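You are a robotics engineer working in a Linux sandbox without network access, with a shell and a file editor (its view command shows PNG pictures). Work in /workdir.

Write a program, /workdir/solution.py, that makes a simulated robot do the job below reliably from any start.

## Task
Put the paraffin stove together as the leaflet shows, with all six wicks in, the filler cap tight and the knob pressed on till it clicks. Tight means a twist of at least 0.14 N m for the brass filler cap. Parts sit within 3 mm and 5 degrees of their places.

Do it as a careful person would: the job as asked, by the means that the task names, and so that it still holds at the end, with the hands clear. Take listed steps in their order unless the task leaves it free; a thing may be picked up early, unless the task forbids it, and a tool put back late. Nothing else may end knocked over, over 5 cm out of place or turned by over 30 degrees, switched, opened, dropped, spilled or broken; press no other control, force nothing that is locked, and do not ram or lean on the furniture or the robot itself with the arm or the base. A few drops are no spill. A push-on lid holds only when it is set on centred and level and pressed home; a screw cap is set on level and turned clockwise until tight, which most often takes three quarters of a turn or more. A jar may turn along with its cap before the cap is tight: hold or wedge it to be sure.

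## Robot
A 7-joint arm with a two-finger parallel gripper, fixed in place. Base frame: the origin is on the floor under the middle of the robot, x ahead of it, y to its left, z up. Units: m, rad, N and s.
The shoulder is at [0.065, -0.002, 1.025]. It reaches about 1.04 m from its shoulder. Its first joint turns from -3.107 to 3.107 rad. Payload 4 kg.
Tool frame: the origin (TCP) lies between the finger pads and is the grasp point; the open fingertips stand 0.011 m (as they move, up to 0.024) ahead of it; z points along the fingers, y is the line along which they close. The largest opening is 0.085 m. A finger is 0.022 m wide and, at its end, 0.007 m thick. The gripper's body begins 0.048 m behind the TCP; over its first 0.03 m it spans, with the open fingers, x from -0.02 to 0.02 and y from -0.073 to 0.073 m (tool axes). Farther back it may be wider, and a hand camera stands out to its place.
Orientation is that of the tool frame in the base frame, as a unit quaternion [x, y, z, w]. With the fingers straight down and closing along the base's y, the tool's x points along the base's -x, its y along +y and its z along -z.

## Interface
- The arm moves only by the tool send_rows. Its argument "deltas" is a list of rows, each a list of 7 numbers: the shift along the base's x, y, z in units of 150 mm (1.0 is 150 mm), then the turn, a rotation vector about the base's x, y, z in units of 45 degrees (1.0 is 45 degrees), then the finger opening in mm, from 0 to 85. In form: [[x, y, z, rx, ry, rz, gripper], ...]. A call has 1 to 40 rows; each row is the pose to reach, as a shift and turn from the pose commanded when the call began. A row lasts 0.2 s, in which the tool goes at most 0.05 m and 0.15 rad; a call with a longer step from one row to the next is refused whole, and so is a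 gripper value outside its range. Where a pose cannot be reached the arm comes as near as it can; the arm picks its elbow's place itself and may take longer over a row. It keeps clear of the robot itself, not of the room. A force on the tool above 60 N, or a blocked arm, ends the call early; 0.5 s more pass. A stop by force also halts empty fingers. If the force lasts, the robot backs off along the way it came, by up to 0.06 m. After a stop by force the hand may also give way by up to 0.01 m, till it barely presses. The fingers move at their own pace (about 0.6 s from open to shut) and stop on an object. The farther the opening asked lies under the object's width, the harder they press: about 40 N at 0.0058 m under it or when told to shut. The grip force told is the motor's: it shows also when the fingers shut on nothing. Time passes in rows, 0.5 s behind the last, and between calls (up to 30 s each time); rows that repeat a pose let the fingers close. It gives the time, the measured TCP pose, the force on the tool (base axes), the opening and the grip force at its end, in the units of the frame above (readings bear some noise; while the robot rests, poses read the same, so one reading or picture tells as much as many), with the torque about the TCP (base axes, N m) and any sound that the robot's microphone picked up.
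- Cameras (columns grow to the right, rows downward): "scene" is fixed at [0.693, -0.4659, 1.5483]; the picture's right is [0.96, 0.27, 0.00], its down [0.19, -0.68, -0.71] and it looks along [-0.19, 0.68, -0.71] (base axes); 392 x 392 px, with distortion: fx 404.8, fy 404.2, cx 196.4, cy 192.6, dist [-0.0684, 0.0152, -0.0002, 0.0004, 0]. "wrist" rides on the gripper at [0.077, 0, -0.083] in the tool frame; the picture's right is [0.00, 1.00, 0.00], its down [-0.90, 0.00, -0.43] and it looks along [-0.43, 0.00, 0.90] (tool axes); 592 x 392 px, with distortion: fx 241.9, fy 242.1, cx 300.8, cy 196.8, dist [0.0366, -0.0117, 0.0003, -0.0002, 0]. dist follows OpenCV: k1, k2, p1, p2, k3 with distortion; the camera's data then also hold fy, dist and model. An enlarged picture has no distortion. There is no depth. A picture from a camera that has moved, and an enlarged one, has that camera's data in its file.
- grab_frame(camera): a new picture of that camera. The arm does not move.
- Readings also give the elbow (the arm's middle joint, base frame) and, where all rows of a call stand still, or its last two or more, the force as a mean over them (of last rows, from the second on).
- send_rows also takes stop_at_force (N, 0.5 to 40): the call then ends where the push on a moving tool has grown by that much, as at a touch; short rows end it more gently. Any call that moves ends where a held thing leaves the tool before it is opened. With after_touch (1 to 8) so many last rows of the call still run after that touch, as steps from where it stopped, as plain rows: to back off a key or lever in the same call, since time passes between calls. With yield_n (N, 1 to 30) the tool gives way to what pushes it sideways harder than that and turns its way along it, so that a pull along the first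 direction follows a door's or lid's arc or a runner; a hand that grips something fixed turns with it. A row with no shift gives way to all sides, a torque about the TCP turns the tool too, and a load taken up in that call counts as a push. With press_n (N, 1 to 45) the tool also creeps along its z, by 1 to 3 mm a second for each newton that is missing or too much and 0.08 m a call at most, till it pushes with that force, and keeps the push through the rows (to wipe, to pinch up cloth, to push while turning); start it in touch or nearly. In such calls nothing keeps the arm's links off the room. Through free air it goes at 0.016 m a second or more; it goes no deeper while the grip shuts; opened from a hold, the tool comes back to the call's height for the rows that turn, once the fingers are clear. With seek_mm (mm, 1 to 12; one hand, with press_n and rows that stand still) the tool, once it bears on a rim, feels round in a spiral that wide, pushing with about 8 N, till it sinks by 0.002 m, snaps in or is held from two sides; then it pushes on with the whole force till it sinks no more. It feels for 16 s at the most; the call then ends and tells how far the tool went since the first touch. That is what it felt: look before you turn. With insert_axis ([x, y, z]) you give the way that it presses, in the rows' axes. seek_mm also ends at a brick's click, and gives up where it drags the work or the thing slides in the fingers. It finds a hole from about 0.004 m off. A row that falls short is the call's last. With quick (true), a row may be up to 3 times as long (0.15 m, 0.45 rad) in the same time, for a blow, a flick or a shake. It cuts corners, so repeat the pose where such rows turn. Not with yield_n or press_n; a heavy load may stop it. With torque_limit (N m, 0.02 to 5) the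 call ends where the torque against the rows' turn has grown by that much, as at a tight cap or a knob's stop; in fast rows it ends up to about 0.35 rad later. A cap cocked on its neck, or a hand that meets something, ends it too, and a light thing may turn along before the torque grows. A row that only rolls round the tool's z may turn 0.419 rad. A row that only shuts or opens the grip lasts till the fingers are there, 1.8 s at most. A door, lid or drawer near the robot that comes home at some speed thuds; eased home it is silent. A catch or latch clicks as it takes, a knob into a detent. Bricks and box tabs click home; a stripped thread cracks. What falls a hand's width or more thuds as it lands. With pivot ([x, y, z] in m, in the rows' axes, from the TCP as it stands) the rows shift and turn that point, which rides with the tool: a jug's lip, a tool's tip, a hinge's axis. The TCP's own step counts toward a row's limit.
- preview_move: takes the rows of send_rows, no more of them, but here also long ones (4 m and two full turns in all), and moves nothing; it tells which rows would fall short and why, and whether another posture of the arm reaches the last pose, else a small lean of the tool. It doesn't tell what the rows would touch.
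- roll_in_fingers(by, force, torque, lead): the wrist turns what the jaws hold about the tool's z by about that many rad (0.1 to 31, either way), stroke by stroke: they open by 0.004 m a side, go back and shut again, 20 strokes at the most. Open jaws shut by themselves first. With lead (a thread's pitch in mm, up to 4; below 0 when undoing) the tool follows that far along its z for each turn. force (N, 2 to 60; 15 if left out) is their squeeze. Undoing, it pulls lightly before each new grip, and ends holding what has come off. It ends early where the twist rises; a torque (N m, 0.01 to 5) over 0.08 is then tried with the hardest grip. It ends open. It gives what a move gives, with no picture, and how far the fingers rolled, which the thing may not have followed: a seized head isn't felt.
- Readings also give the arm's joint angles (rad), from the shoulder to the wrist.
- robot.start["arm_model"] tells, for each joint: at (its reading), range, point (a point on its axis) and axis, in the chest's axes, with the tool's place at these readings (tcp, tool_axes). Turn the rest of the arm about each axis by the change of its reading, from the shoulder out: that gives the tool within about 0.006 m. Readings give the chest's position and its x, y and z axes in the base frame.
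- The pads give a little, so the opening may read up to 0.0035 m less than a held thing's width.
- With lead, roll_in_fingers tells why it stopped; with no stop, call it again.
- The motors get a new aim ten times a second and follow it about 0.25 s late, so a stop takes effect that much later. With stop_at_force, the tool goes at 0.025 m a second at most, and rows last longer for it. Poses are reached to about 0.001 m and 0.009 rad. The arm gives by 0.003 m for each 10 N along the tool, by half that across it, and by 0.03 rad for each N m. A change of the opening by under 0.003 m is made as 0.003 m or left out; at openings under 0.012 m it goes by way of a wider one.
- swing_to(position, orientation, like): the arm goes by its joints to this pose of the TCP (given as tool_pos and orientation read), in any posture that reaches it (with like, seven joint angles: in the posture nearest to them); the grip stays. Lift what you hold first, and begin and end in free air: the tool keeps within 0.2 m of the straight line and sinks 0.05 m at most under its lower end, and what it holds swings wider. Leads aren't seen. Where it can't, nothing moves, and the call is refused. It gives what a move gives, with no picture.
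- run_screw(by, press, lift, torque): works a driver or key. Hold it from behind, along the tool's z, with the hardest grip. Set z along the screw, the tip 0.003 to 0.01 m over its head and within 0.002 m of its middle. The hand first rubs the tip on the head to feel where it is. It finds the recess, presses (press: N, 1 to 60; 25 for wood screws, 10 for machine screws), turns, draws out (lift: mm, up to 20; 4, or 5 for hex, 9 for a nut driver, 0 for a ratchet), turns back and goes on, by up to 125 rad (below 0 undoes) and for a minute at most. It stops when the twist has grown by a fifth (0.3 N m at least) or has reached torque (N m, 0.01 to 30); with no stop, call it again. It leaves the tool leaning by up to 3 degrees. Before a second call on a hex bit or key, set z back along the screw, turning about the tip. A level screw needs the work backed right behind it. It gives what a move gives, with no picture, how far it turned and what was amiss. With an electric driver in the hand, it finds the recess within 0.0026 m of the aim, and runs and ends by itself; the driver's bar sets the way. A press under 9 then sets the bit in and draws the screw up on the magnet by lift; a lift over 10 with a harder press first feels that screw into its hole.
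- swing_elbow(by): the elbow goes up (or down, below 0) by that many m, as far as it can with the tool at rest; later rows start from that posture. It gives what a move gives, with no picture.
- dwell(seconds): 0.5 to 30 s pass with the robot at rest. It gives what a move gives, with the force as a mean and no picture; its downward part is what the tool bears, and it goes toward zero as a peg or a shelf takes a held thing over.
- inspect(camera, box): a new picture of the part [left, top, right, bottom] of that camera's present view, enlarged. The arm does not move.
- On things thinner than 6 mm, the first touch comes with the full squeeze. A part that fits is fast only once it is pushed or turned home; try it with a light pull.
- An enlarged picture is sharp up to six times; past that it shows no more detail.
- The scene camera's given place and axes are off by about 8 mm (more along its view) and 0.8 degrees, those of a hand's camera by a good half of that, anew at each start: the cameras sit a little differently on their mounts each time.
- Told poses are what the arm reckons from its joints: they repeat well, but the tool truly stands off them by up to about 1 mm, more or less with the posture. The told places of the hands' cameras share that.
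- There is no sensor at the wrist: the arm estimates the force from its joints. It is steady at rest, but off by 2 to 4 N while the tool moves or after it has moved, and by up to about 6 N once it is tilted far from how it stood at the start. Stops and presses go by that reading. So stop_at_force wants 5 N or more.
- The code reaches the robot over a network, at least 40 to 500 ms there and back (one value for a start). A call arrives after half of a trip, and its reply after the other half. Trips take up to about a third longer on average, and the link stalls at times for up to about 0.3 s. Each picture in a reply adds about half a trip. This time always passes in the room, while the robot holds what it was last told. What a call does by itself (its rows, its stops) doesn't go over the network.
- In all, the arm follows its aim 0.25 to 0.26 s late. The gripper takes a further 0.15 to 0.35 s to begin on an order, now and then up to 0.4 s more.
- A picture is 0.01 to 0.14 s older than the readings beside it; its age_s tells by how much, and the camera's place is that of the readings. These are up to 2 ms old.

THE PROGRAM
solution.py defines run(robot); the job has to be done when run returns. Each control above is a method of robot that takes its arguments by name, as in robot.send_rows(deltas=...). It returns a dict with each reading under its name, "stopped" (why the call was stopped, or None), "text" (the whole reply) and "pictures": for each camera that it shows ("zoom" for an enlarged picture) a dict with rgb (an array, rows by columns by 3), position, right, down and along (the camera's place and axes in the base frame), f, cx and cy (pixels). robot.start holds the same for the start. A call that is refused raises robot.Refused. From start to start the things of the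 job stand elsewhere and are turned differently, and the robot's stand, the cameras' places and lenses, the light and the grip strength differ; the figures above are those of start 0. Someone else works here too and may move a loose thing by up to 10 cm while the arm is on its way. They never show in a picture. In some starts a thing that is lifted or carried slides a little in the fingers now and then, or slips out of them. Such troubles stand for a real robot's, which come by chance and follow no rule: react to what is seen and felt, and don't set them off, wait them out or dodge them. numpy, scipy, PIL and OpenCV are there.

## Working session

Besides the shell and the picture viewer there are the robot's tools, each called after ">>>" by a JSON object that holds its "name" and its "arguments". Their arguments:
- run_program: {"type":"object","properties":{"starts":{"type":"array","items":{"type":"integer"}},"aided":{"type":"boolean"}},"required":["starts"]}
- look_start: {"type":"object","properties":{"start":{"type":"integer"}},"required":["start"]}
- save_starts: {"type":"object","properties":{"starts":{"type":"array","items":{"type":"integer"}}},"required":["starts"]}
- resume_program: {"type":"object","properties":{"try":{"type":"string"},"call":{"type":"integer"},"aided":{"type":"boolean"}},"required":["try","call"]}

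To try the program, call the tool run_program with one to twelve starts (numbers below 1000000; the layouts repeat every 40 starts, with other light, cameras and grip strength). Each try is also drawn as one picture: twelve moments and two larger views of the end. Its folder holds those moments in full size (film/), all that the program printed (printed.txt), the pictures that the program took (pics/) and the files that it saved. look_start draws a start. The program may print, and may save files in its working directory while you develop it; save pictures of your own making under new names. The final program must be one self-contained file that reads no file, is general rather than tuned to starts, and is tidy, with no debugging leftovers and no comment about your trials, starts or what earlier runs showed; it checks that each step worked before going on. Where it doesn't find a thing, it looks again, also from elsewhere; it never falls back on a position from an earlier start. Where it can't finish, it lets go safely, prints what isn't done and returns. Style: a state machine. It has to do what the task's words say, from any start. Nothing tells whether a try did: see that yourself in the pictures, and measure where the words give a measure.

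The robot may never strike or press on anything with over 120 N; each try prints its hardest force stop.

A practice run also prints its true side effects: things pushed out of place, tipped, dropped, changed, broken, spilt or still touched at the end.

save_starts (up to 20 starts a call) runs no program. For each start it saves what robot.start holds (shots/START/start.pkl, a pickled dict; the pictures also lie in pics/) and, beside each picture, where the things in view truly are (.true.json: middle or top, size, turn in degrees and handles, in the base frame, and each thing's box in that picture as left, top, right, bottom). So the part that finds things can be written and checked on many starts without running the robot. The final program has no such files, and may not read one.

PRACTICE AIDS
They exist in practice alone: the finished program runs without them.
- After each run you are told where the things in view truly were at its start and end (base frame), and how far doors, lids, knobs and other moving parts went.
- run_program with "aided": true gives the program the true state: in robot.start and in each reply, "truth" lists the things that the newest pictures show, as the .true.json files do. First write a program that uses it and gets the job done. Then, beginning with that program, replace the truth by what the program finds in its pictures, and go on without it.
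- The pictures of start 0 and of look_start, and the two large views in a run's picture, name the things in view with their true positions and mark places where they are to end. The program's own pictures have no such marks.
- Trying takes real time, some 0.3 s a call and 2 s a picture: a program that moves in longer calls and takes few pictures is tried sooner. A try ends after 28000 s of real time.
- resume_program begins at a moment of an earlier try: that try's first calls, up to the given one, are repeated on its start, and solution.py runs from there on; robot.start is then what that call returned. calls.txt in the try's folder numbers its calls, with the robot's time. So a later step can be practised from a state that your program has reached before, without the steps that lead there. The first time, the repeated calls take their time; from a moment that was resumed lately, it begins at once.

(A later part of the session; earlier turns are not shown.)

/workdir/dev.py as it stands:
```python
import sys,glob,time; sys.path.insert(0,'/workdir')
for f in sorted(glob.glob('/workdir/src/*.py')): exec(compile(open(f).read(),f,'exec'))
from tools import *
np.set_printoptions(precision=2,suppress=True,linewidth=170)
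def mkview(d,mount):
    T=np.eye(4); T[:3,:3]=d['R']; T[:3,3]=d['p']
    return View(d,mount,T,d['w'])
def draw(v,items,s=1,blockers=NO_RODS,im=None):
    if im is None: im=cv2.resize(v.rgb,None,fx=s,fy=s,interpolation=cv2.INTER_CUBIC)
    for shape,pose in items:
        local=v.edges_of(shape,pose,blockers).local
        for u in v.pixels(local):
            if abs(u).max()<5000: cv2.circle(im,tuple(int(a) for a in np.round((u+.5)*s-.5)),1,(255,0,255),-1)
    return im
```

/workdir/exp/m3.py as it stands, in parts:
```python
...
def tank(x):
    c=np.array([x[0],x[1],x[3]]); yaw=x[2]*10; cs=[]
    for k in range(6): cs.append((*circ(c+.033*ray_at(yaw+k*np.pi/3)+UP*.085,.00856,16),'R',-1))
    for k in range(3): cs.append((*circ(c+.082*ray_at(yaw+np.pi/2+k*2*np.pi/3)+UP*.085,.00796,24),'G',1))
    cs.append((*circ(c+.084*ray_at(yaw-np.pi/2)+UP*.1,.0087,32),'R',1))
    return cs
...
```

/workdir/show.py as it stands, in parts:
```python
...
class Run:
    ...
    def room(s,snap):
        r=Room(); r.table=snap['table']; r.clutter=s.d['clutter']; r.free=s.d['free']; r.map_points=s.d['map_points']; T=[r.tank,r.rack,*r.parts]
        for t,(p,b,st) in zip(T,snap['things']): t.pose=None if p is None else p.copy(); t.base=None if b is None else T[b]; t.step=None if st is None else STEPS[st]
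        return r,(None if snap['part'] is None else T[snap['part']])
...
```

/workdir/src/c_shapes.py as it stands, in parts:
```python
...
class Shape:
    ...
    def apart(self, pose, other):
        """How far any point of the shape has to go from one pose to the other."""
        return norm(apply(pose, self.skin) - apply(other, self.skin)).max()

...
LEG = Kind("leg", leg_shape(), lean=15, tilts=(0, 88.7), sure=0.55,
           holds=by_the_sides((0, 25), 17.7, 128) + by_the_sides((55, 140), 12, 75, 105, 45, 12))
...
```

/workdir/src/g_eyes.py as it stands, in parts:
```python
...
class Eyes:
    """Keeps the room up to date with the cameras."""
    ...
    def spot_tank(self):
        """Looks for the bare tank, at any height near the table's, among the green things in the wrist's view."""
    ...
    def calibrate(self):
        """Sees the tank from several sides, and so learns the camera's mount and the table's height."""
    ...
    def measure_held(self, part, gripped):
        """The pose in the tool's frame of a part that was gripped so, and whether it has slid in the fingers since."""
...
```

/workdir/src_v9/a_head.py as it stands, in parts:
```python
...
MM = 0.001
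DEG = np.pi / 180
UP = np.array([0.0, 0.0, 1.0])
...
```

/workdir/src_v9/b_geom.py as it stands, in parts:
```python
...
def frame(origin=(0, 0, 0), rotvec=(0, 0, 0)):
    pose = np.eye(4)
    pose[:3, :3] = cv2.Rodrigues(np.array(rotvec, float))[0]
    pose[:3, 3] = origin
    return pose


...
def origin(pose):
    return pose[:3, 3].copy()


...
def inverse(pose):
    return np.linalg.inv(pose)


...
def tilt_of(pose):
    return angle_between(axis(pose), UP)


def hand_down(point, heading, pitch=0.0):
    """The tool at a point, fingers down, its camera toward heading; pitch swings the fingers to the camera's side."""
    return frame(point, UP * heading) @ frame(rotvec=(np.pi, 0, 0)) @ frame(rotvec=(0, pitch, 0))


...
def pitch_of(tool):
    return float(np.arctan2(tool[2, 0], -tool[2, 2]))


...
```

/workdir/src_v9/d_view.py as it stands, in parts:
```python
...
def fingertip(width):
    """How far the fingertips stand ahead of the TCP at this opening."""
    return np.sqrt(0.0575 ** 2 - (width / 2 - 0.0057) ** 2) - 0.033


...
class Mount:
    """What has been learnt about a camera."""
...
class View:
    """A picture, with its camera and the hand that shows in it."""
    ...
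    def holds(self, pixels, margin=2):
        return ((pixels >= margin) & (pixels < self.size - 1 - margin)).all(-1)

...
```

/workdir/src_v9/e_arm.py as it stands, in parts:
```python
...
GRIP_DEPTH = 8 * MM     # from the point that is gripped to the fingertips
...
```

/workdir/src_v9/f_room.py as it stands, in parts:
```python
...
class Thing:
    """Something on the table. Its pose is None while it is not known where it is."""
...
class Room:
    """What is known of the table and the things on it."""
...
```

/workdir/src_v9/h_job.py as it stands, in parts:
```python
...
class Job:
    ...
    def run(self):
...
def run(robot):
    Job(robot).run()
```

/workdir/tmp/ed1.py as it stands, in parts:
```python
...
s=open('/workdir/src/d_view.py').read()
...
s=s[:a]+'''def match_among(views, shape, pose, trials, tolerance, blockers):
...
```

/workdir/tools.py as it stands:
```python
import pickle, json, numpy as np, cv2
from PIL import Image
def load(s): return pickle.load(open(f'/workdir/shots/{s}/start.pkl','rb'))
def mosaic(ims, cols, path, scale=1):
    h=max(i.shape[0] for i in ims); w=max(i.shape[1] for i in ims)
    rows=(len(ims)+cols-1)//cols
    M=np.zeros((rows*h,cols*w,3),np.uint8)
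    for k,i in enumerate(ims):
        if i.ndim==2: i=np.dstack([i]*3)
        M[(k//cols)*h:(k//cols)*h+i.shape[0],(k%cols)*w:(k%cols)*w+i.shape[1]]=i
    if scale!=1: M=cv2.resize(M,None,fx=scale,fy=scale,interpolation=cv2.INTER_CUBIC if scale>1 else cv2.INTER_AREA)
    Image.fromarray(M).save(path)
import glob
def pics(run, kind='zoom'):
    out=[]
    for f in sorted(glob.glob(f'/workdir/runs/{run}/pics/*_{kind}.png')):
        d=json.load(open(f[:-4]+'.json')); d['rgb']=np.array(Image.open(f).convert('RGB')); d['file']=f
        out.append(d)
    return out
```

```bash
cd /workdir && cat > t85.py <<'E'
from dev import *
import dev
def load(f):
    d = json.load(open(f[:-4] + '.json')); d['rgb'] = np.array(Image.open(f).convert('RGB')); return d
class Rec:
    """An unaided try's pictures, as a stand-in for the arm."""
    def __init__(s,run):
        s.dir='/workdir/runs/'+run; st=pickle.load(open('/workdir/shots/%s/start.pkl'%run.split('start')[1],'rb'))
        s.mount=Mount(); tool=frame(st['tool_pos'],Rotation.from_quat(st['orientation']).as_rotvec())
        s.camera_in_tool=inverse(tool)@View(st['pictures']['wrist'],s.mount).told
        s.ns=sorted(int(f.split('/')[-1].split('_')[0]) for f in glob.glob(s.dir+'/pics/*_zoom.png'))
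        s.width=s.opening=.085; s.queue=list(s.ns); s.room=Room(); s.E=Eyes(s,s.room); s.E.look_at=lambda *a,**k:None
        s.room.tank.pose=s.E.spot_tank(); assert s.E.calibrate()
    def set_opening(s,o): pass
    def view(s,n):
        v=View(load(s.dir+'/pics/%03d_zoom.png'%n),s.mount); v.tool=v.told@inverse(s.camera_in_tool); v.width=s.width; return v
    def photo(s,*a):
        v=s.view(s.queue.pop(0)); s.tool=v.tool; return v
def leg_held(lean):
    hold=LEG.holds[0]; own=frame(np.multiply(hold.contact,MM))@hand_down((0,0,0),0,lean*DEG)@frame(UP*(GRIP_DEPTH-fingertip(hold.width*MM)))
    return inverse(own)
if __name__=='__main__':
    R=Rec('035_start32'); R.width=.0177; leg=Thing(LEG)
    print('pitch',pitch_of(R.view(333).tool)/DEG)
    lean=round(pitch_of(R.view(333).tool)/DEG/5)*5; gripped=held=leg_held(lean); ims=[]
    fits=[]; f0=dev.fit
    def f(*a,**k): r=f0(*a,**k); fits.append(r); return r
    dev.fit=f
    for n in [338,340,344,346,351,353,355,357,361,363,367,369,373,375,379,381,386,388,392,394,398,400]:
        R.queue=[n]; fits.clear(); new,slid=R.E.measure_held(leg,gripped)
        print(n,' '.join('%.2f/%.1f'%(m.score,m.merit) for m in fits),'SLID'*slid,'foot in tool',(origin(new)-origin(leg_held(lean)))*1e3,'apart %.1f'%(LEG.shape.apart(held,new)*1e3),'foot',origin(R.tool@new)*1e3,'tilt %.1f'%(tilt_of(R.tool@new)/DEG))
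        held=new; gripped=new if slid else gripped
        if len(ims)<6: ims.append(draw(R.view(n),[(LEG.shape,R.tool@new)]))
    mosaic(ims,3,'/workdir/tmp/show.png',.8)
E
python t85.py
```

```text
pitch 24.9959574491795Traceback (most recent call last):
  File "/workdir/t85.py", line 31, in <module>
    print(n,' '.join('%.2f/%.1f'%(m.score,m.merit) for m in fits),'SLID'*slid,'foot in tool',(origin(new)-origin(leg_held(lean)))*1e3,'apart %.1f'%(LEG.shape.apart(held,new)*1e3),'foot',origin(R.tool@new)*1e3,'tilt %.1f'%(tilt_of(R.tool@new)/DEG))
                                                                  ~~~~~~^~~~~
TypeError: can't multiply sequence by non-int of type 'numpy.bool'
```

```bash
cd /workdir && md5sum solution.py tmp/final_v1.py && cat t85.py && ls && wc -l src/*
```

```text
76aaae25b0f23300ece5700c2bc3fb7c  solution.py
76aaae25b0f23300ece5700c2bc3fb7c  tmp/final_v1.py
from dev import *
import dev
def load(f):
    d = json.load(open(f[:-4] + '.json')); d['rgb'] = np.array(Image.open(f).convert('RGB')); return d
class Rec:
    """An unaided try's pictures, as a stand-in for the arm."""
    def __init__(s,run):
        s.dir='/workdir/runs/'+run; st=pickle.load(open('/workdir/shots/%s/start.pkl'%run.split('start')[1],'rb'))
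        s.mount=Mount(); tool=frame(st['tool_pos'],Rotation.from_quat(st['orientation']).as_rotvec())
        s.camera_in_tool=inverse(tool)@View(st['pictures']['wrist'],s.mount).told
        s.ns=sorted(int(f.split('/')[-1].split('_')[0]) for f in glob.glob(s.dir+'/pics/*_zoom.png'))
        s.width=s.opening=.085; s.queue=list(s.ns); s.room=Room(); s.E=Eyes(s,s.room); s.E.look_at=lambda *a,**k:None
        s.room.tank.pose=s.E.spot_tank(); assert s.E.calibrate()
    def set_opening(s,o): pass
    def view(s,n):
        v=View(load(s.dir+'/pics/%03d_zoom.png'%n),s.mount); v.tool=v.told@inverse(s.camera_in_tool); v.width=s.width; return v
    def photo(s,*a):
        v=s.view(s.queue.pop(0)); s.tool=v.tool; return v
def leg_held(lean):
    hold=LEG.holds[0]; own=frame(np.multiply(hold.contact,MM))@hand_down((0,0,0),0,lean*DEG)@frame(UP*(GRIP_DEPTH-fingertip(hold.width*MM)))
    return inverse(own)
if __name__=='__main__':
    R=Rec('035_start32'); R.width=.0177; leg=Thing(LEG)
    print('pitch',pitch_of(R.view(333).tool)/DEG)
    lean=round(pitch_of(R.view(333).tool)/DEG/5)*5; gripped=held=leg_held(lean); ims=[]
    fits=[]; f0=dev.fit
    def f(*a,**k): r=f0(*a,**k); fits.append(r); return r
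    dev.fit=f
    for n in [338,340,344,346,351,353,355,357,361,363,367,369,373,375,379,381,386,388,392,394,398,400]:
        R.queue=[n]; fits.clear(); new,slid=R.E.measure_held(leg,gripped)
        print(n,' '.join('%.2f/%.1f'%(m.score,m.merit) for m in fits),'SLID'*slid,'foot in tool',(origin(new)-origin(leg_held(lean)))*1e3,'apart %.1f'%(LEG.shape.apart(held,new)*1e3),'foot',origin(R.tool@new)*1e3,'tilt %.1f'%(tilt_of(R.tool@new)/DEG))
        held=new; gripped=new if slid else gripped
        if len(ims)<6: ims.append(draw(R.view(n),[(LEG.shape,R.tool@new)]))
    mosaic(ims,3,'/workdir/tmp/show.png',.8)
an.py
dev.py
exp
mk.sh
pics
prof.py
replay.py
runs
shots
show.py
slips.py
solution.py
src
src_v1
src_v2
src_v3
src_v4
src_v5
src_v6
src_v7
src_v8
src_v9
st.py
start0
sub.py
t1.py
t10.py
t11.py
t12.py
t13.py
t14.py
t15.py
t16.py
t17.py
t18.py
t19.py
t2.py
t20.py
t21.py
t22.py
t23.py
t24.py
t25.py
t26.py
t27.py
t28.py
t29.py
t3.py
t30.py
t31.py
t32.py
t33.py
t34.py
t35.py
t36.py
t37.py
t38.py
t39.py
t4.py
t40.py
t41.py
t42.py
t43.py
t44.py
t45.py
t46.py
t47.py
t48.py
t49.py
t5.py
t50.py
t51.py
t52.py
t53.py
t54.py
t55.py
t56.py
t57.py
t58.py
t59.py
t6.py
t60.py
t61.py
t62.py
t63.py
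t64.py
t65.py
t66.py
t67.py
t68.py
t69.py
t7.py
t70.py
t71.py
t72.py
t73.py
t74.py
t75.py
t76.py
t77.py
t78.py
t8.py
t80.py
t81.py
t82.py
t83.py
t84.py
t85.py
t9.py
tmp
tools.py
    22 src/a_head.py
   178 src/b_geom.py
   335 src/c_shapes.py
   364 src/d_view.py
   249 src/e_arm.py
   469 src/f_room.py
   426 src/g_eyes.py
   405 src/h_job.py
  2448 total
```

```bash
cd /workdir && cat src/h_job.py
```

```text
# ---------------------------------------------------------------- the job

CAP_TORQUE, CAP_LEAD = 0.25, 2.0    # N m, mm
MOST_TRIES = 16                     # for one step


class Hopeless(Exception):
    """The job cannot be finished."""


class Job:
    """The state machine. Each state is a method that gives the next state, or None at the end."""

    def __init__(self, robot):
        self.robot = robot
        self.arm, self.room = Arm(robot), Room()
        self.eyes = Eyes(self.arm, self.room)
        self.surveys = self.steps_done = 0
        self.part = self.grip = None
        self.waiting = None     # the step's own part, while another one is taken out of its way
        self.gripped = None     # the part's pose in the tool's frame when it was gripped, or after it last slid
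        self.held = None        # the same, as last measured
        self.tries = self.detours = self.misses = 0
        self.failed = []        # tool poses that have gone wrong in this step
        self.phantoms = []      # places where the part has seemed to be in this step, but was not
        self.target = None      # the tool pose that the hand is on its way to
        self.trouble = None

    @property
    def step(self):
        return STEPS[self.steps_done]

    def run(self):
        state = self.find_tank
        while state:
            try:
                state = state()
            except (Trouble, self.robot.Refused) as trouble:
                print(f"{state.__name__}: {trouble}")
                self.trouble, state = trouble, self.again(self.recover)
            except Hopeless as reason:
                print(f"{state.__name__}: {reason}")
                state = self.give_up

    def again(self, state):
        """The state with which to try once more, unless the step has been tried too often."""
        self.tries += 1
        return state if self.tries < MOST_TRIES else self.give_up

    def planner(self):
        return Planner(self.room, self.part, None if self.waiting else self.step, self.failed, self.detours)

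    # ---- finding the things

    def find_tank(self):
        arm, eyes, room = self.arm, self.eyes, self.room
        room.tank.pose = None
        arm.move(within_reach(moved(arm.tool, UP * max(room.table + 0.42 - arm.tool[2, 3], 0))))
        all_round = [at_height(SHOULDER + 0.55 * compass(angle * DEG), room.table) for angle in (45, 0, 90, -45, -90)]
        for place in eyes.green_places(arm.scene()) + all_round:
            arm.swing_to(viewpoint(place, 0.42, azimuth_of(place), arm, room))
            room.tank.pose = eyes.spot_tank()
            if room.tank.pose is not None and eyes.calibrate():
                return self.survey
        raise Hopeless("the tank is not to be seen")

    def survey(self):
        room = self.room
        self.eyes.survey(self.surveys)
        self.surveys += 1
        missing = any(thing.pose is None for thing in (room.rack, *room.parts))
        return self.survey if missing and self.surveys < 3 else self.choose_part

    def choose_part(self):
        """Takes up the next step."""
        room = self.room
        self.tries, self.detours, self.failed, self.phantoms, self.waiting = 0, 0, [], [], None
        if self.steps_done == len(STEPS):
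            return self.finish
        for part in room.seated():
            if part.step is self.step:
                self.part = part
                return self.fasten
        self.part = self.easiest_part()
        return self.search if self.part.pose is None else self.approach

    def easiest_part(self):
        """The step's part that is nearest the stove. One that lies flat and well clear is kept for a near seat."""
        def effort(part):
            if part.pose is None:
                return np.inf
            distance = flat_distance(part.middle, self.room.tank.middle)
            return distance + (distance > 0.2 and part.middle[2] < self.room.table + 0.012)

        return min(self.room.loose(self.step.kind), key=effort)

    def search(self):
        """Finds a part that is not where it was thought to be."""
        room, part = self.room, self.part
        if part.base is room.rack and self.eyes.follow_rack():
            return self.approach
        part.lose()
        self.eyes.find_stove()
        if not self.eyes.search(part, self.phantoms):
            raise Hopeless(f"the {part.kind.name} is not to be seen")
        for step in room.open_steps(part.kind):
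            if room.is_on_seat(part.pose, step):
                part.base, part.step = room.tank, step
                return self.fasten if step is self.step else self.choose_part
        if flat_distance(part.middle, room.tank.middle) < 0.1 and part.middle[2] > room.table + 0.05:
            part.base = room.tank
        self.part = part if self.waiting else self.easiest_part()
        return self.approach

    # ---- taking a part to its seat

    def approach(self):
        """Goes to the part, and measures it from high above and from near by."""
        arm, eyes, part = self.arm, self.eyes, self.part
        self.grip = self.planner().best_grip()[1]
        if self.grip is None:
            return self.make_room
        self.target, on_part = self.grip.tool, inverse(part.pose) @ self.grip.tool
        arm.opening = self.grip.opening
        eyes.cruise_over(drawn_back(self.target, 0.045))
        if eyes.measure_loose(part):
            arm.move(drawn_back(part.pose @ on_part, 0.045), step=0.018)
            if eyes.measure_loose(part):
                self.target = part.pose @ on_part
                return self.take_hold
        raise NotThere(f"the {part.kind.name} is not where it was")

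    def make_room(self):
        """Frees a part that the hand cannot get at: another that stands round it is set aside, or it is shoved."""
        part = self.part
        around = [other for other in self.room.loose() if other is not part and other.pose is not None
                  and flat_distance(other.middle, part.middle) < 0.75 * other.shape.extent - part.shape.extent / 2]
        if around and not self.waiting:
            self.waiting, self.part = part, around[0]
            return self.again(self.approach)
        return self.shove

    def shove(self):
        """Pushes the part with the shut fingers to where there is more room."""
        arm, tools = self.arm, self.planner().best_shove()
        if tools is None:
            raise Hopeless(f"the {self.part.kind.name} lies where the hand cannot get at it")
        self.target, arm.opening = tools[0], 0
        self.eyes.cruise_over(drawn_back(self.target, 0.04))
        arm.move(drawn_back(self.target, 0.04), step=0.018)
        self.reach(self.target)
        arm.feel(tools[1])
        arm.move(within_reach(drawn_back(arm.tool, 0.04)), step=0.01)
        self.failed.append(self.target)
        return self.again(self.search)

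    def reach(self, tool):
        """Goes gently to a pose at which the fingertips may just touch something."""
        arm = self.arm
        if arm.feel(tool, 8):
            if norm(origin(tool) - origin(arm.tool)) > 3 * MM:
                raise Trouble("the hand met something")
            arm.nudge(UP * 0.8 * MM)

    def take_hold(self):
        arm, part, tool, width = self.arm, self.part, self.target, self.grip.width
        arm.move(drawn_back(tool, 0.03))
        self.reach(tool)
        arm.set_opening(0)
        if not max(width - 3 * MM, 0.8 * MM) < arm.width < width + 3 * MM:
            raise NotThere(f"the fingers did not close on the {part.kind.name}")
        self.held = moved(inverse(arm.tool) @ tool, origin(inverse(arm.tool) @ tool) * (0, -1, 0)) @ self.grip.held
        arm.holding, arm.sounds, part.base, self.gripped, self.misses = True, [], None, self.held, 0
        return self.carry

    def check_hold(self):
        """Measures the part in the hand. Tells whether it still sits there about as it did."""
        before = self.held
        self.held, has_slid = self.eyes.measure_held(self.part, self.gripped)
        self.gripped = self.held if has_slid else self.gripped
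        self.part.pose = self.arm.tool @ self.held
        return self.part.shape.apart(before, self.held) < 6 * MM

    def lift_toward(self, planner):
        """Lifts the part, and takes it toward the target till it is high enough. Gives the rest of the way."""
        arm, room, shape = self.arm, self.room, self.part.shape
        load = apply(self.held, np.vstack([shape.skin, shape.middle]))
        balls = np.vstack([hand_balls(arm.width), np.c_[load, np.full(len(load), 2 * MM)]])
        stove_top = max(thing.skin[:, 2].max() for thing in (room.tank, *room.seated())) + 4 * MM
        columns = np.vstack([columns_over(planner.rods), [*room.tank.middle[:2], 0.16, stove_top]])
        way = route(arm.tool, self.target, balls, columns, room.table, 0.016, planner.ground)
        summit = int(np.argmax([pose[2, 3] > way[-1][2, 3] - 2 * MM for pose in way]))
        lifts = np.arange(0.02, way[0][2, 3] - arm.tool[2, 3] - 0.02, 0.02)
        arm.move(*[within_reach(moved(arm.tool, UP * lift), origin(self.held)) for lift in lifts], way[0], step=0.012)
        if summit:
            arm.move(*way[1:summit + 1], step=0.03)
        return way[summit:]

    def carry(self):
        """Takes the part over its seat or its resting place, with a look at it before it passes over the stove."""
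        planner = self.planner()
        setting = (planner.best_setting(self.held, self.grip.width, aside=self.misses > 2)[1]
                   or planner.best_setting(self.held, self.grip.width)[1])
        if setting is None:
            raise Hopeless(f"there is no way to set the {self.part.kind.name} down")
        self.target = setting.tool
        way = self.lift_toward(planner)
        if not self.check_hold():
            return self.again(self.carry)
        self.arm.travel(way, step=0.03)
        return self.line_up if setting.on_seat else self.set_down

    def tool_for(self, height):
        """The tool pose that holds the part level and straight over its seat, its foot at this height."""
        pose, seat = self.target @ self.held, self.room.seat(self.step)
        pose = turned(pose, swing(axis(pose), UP), origin(pose))
        if self.part.kind.symmetry:
            pose = turned(pose, UP * wrap(yaw(seat) - yaw(pose), self.part.kind.symmetry), origin(pose))
        return moved(pose, at_height(origin(seat), self.room.table + height) - origin(pose)) @ inverse(self.held)

    def line_up(self):
        """Brings the part just over its guide, measuring it and the stove till they agree."""
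        arm, room, part, step = self.arm, self.room, self.part, self.step
        for _ in range(6):
            planned, steady = origin(room.seat(step)), self.check_hold()
            if not self.eyes.measure_stove(planned):
                raise Trouble("the tank is not where it was")
            if not steady or flat_distance(planned, origin(room.seat(step))) > 0.012:
                return self.again(self.carry)
            wanted = self.tool_for((step.entry + 5) * MM)
            off = origin(wanted @ self.held) - origin(part.pose)
            if norm(off[:2]) < 1.2 * MM and abs(off[2]) < 4 * MM and tilt_of(part.pose) < 1.2 * DEG:
                break
            if off[2] < -6 * MM and norm(off[:2]) > 3 * MM:
                arm.move(moved(arm.tool, at_height(off, 0)), step=0.01)
            if arm.feel(wanted, 8):
                arm.rise(0.012)
        return self.lower

    def lower(self):
        """Lowers the part till it rests on its seat, or till it will slide home by itself."""
        arm, room, part, step = self.arm, self.room, self.part, self.step
        planned = (self.target @ self.held)[2, 3] - room.table
        seat = step.seat[2] * MM
        arm.feel(self.tool_for(np.clip(planned, seat + 1.5 * MM, seat + 21 * MM) if step.drop else seat - 2 * MM))
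        part.pose = arm.tool @ self.held
        if part.pose[2, 3] - room.table < (step.entry - 6 if step.drop else step.seat[2] + 3.5) * MM:
            return self.let_go
        arm.rise(room.table + (step.entry + 5) * MM - part.pose[2, 3])
        self.misses += 1
        return self.again(self.line_up if self.misses <= 2 else self.carry)

    def release(self):
        arm = self.arm
        arm.set_opening(self.grip.width + RELEASE_BY)
        arm.move(within_reach(drawn_back(arm.tool, 0.045)), step=0.01)

    def let_go(self):
        """Leaves the part on its seat and checks that it is there."""
        room, part = self.room, self.part
        self.release()
        part.pose = frame(origin(room.seat(self.step)), UP * yaw(part.pose))
        found = self.eyes.measure_seated(part)
        if found.score < STILL_THERE or not room.is_on_seat(found.pose, self.step):
            raise Trouble(f"the {part.kind.name} is not seen on its seat")
        part.pose, part.base, part.step = found.pose, room.tank, self.step
        return self.fasten

    def set_down(self):
        """Puts the part on bare table, to take a better hold of it or to have it out of the way."""
        self.arm.feel(moved(self.target, -UP * 3 * MM))
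        if self.arm.tool[2, 3] > self.target[2, 3] + 8 * MM:
            raise Trouble(f"the {self.part.kind.name} met something on its way down")
        self.part.pose = self.target @ self.held
        self.release()
        self.detours += not self.waiting
        self.part, self.waiting = self.waiting or self.part, None
        return self.again(self.search)

    # ---- making the knob and the cap fast

    def fasten(self):
        return {KNOB: self.press_knob, CAP: self.tighten_cap}.get(self.part.kind, self.step_done)

    def fast_height(self):
        return self.room.table + (self.step.seat[2] - self.step.sink) * MM

    def go_over(self, point, opening, pitches):
        """Takes the hand over a point. Gives the steepest tool pose in reach that has the fingertips there."""
        arm, room = self.arm, self.room
        rods, balls = room.obstacles(without=[self.part]), hand_balls(opening)
        tools = [hand_down(point, azimuth_of(point) + turn, pitch) @ frame(-UP * fingertip(opening))
                 for pitch, turn in product(pitches, np.arange(-90, 91, 15) * DEG)]
        choices = [(strain(tool) + strain(moved(tool, UP * 0.03)) + 10 * pitch_of(tool), tool) for tool in tools]
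        self.target = cheapest(choices, lambda tool: crowding(place_balls(tool, balls), rods, room.table))[1]
        if self.target is None:
            raise Hopeless(f"the {self.part.kind.name} is out of reach")
        self.eyes.cruise_over(moved(self.target, UP * 0.03))
        return self.target

    def press_knob(self):
        """Presses on the knob with the shut fingertips, harder and harder and always straight down, till it clicks."""
        arm, part = self.arm, self.part
        if not arm.has_heard("snap"):
            arm.opening = 0
            tool = self.go_over(apply(part.pose, UP * 18 * MM), 0, np.arange(0, 21, 4) * DEG)
            if pitch_of(tool) > DEG:
                tool = moved(tool, compass(heading_of(tool)) * 8 * MM + UP * 0.011 * np.sin(pitch_of(tool)))
            arm.move(moved(tool, UP * 0.02), moved(tool, UP * 0.004), step=0.015)
            arm.nudge(np.zeros(3))
            rest, inward = arm.force.copy(), -compass(azimuth_of(origin(tool)))
            arm.feel(moved(tool, -UP * 0.004), 5)
            for push in (8, 14, 20, 26, 32, 38, 44, 50, 50):
                if not arm.has_heard("snap"):
                    missing = UP * push - (arm.force - rest)
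                    arm.nudge((-missing * (0.3, 0.3, 0.65) + inward * missing[2] * 0.1) * MM)
            arm.rise(0.05)
        if not arm.has_heard("snap"):
            raise Trouble("the knob did not click")
        part.pose[2, 3] = self.fast_height()
        return self.step_done

    def tighten_cap(self):
        """Screws the cap down till the twist says that it is tight, and sees that it has gone home."""
        arm, part = self.arm, self.part
        width = CAP.holds[0].width * MM
        arm.opening = width + OPEN_BY
        tool = self.go_over(apply(part.pose, UP * 3 * MM), width, [0])
        arm.move(moved(tool, UP * 0.018), step=0.015)
        if arm.feel(tool, 8):
            raise Trouble("the hand met something")
        tight = arm.screw(3.5, CAP_TORQUE, CAP_LEAD)
        arm.set_opening(width + OPEN_BY)
        arm.rise(0.045)
        part.pose[2, 3] = self.fast_height()
        if not tight or not self.eyes.measure_stove():
            raise Trouble("the cap did not get tight")
        found = self.eyes.measure_seated(part, play_up=2)
        if found.score < STILL_THERE or found.pose[2, 3] > self.fast_height() + 2.5 * MM:
            raise Trouble("the cap has not gone home")
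        return self.step_done

    def step_done(self):
        self.steps_done += 1
        return self.choose_part

    # ---- trouble, and the end

    def recover(self):
        """Backs away from what went wrong, and goes on with the part in the hand or looks for it again."""
        arm, part = self.arm, self.part
        if isinstance(self.trouble, Slipped):
            part.pose = arm.tool @ self.held
        elif self.target is not None:
            self.failed.append(self.target)
        if isinstance(self.trouble, NotThere):
            self.phantoms.append(part.middle)
        if part is not None and not arm.holding and self.grip is not None:
            arm.set_opening(max(arm.opening, self.grip.width + RELEASE_BY))
            arm.follow([within_reach(drawn_back(arm.tool, 0.04))], 4 * MM, np.inf, stop_at_force=15)
        arm.rise(0.04)
        if isinstance(self.trouble, FellShort):
            arm.rise(max(self.room.table + 0.3 - arm.tool[2, 3], 0))
            arm.unwind()
        if part is None:
            return self.survey if self.surveys else self.find_tank
        self.misses += 1
        return self.carry if arm.holding else self.search

    def give_up(self):
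        """Tells what is left undone, sets down what the hand holds and takes the hand clear."""
        arm = self.arm
        print("Not done:", ", ".join(step.kind.name for step in STEPS[self.steps_done:]))
        for action in (self.go_aside, self.put_down, lambda: arm.rise(0.1)):
            try:
                action()
            except (Trouble, self.robot.Refused) as trouble:
                print(f"give_up: {trouble}")

    def go_aside(self):
        """Takes what the hand holds over bare table, if there is a place for it."""
        if self.arm.holding:
            planner = self.planner()
            setting = planner.best_setting(self.held, self.grip.width, aside=True)[1]
            if setting:
                self.target = setting.tool
                self.arm.move(*self.lift_toward(planner), step=0.03)

    def put_down(self):
        """Lowers what the hand holds till it rests on something, and lets go of it."""
        arm = self.arm
        if arm.holding:
            lowest = apply(arm.tool @ self.held, self.part.shape.skin)[:, 2].min()
            arm.feel(moved(arm.tool, UP * (self.room.table - 3 * MM - lowest)))
            self.release()

    def finish(self):
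        self.arm.rise(0.08)
        print("The stove is complete.")


def run(robot):
    Job(robot).run()
```

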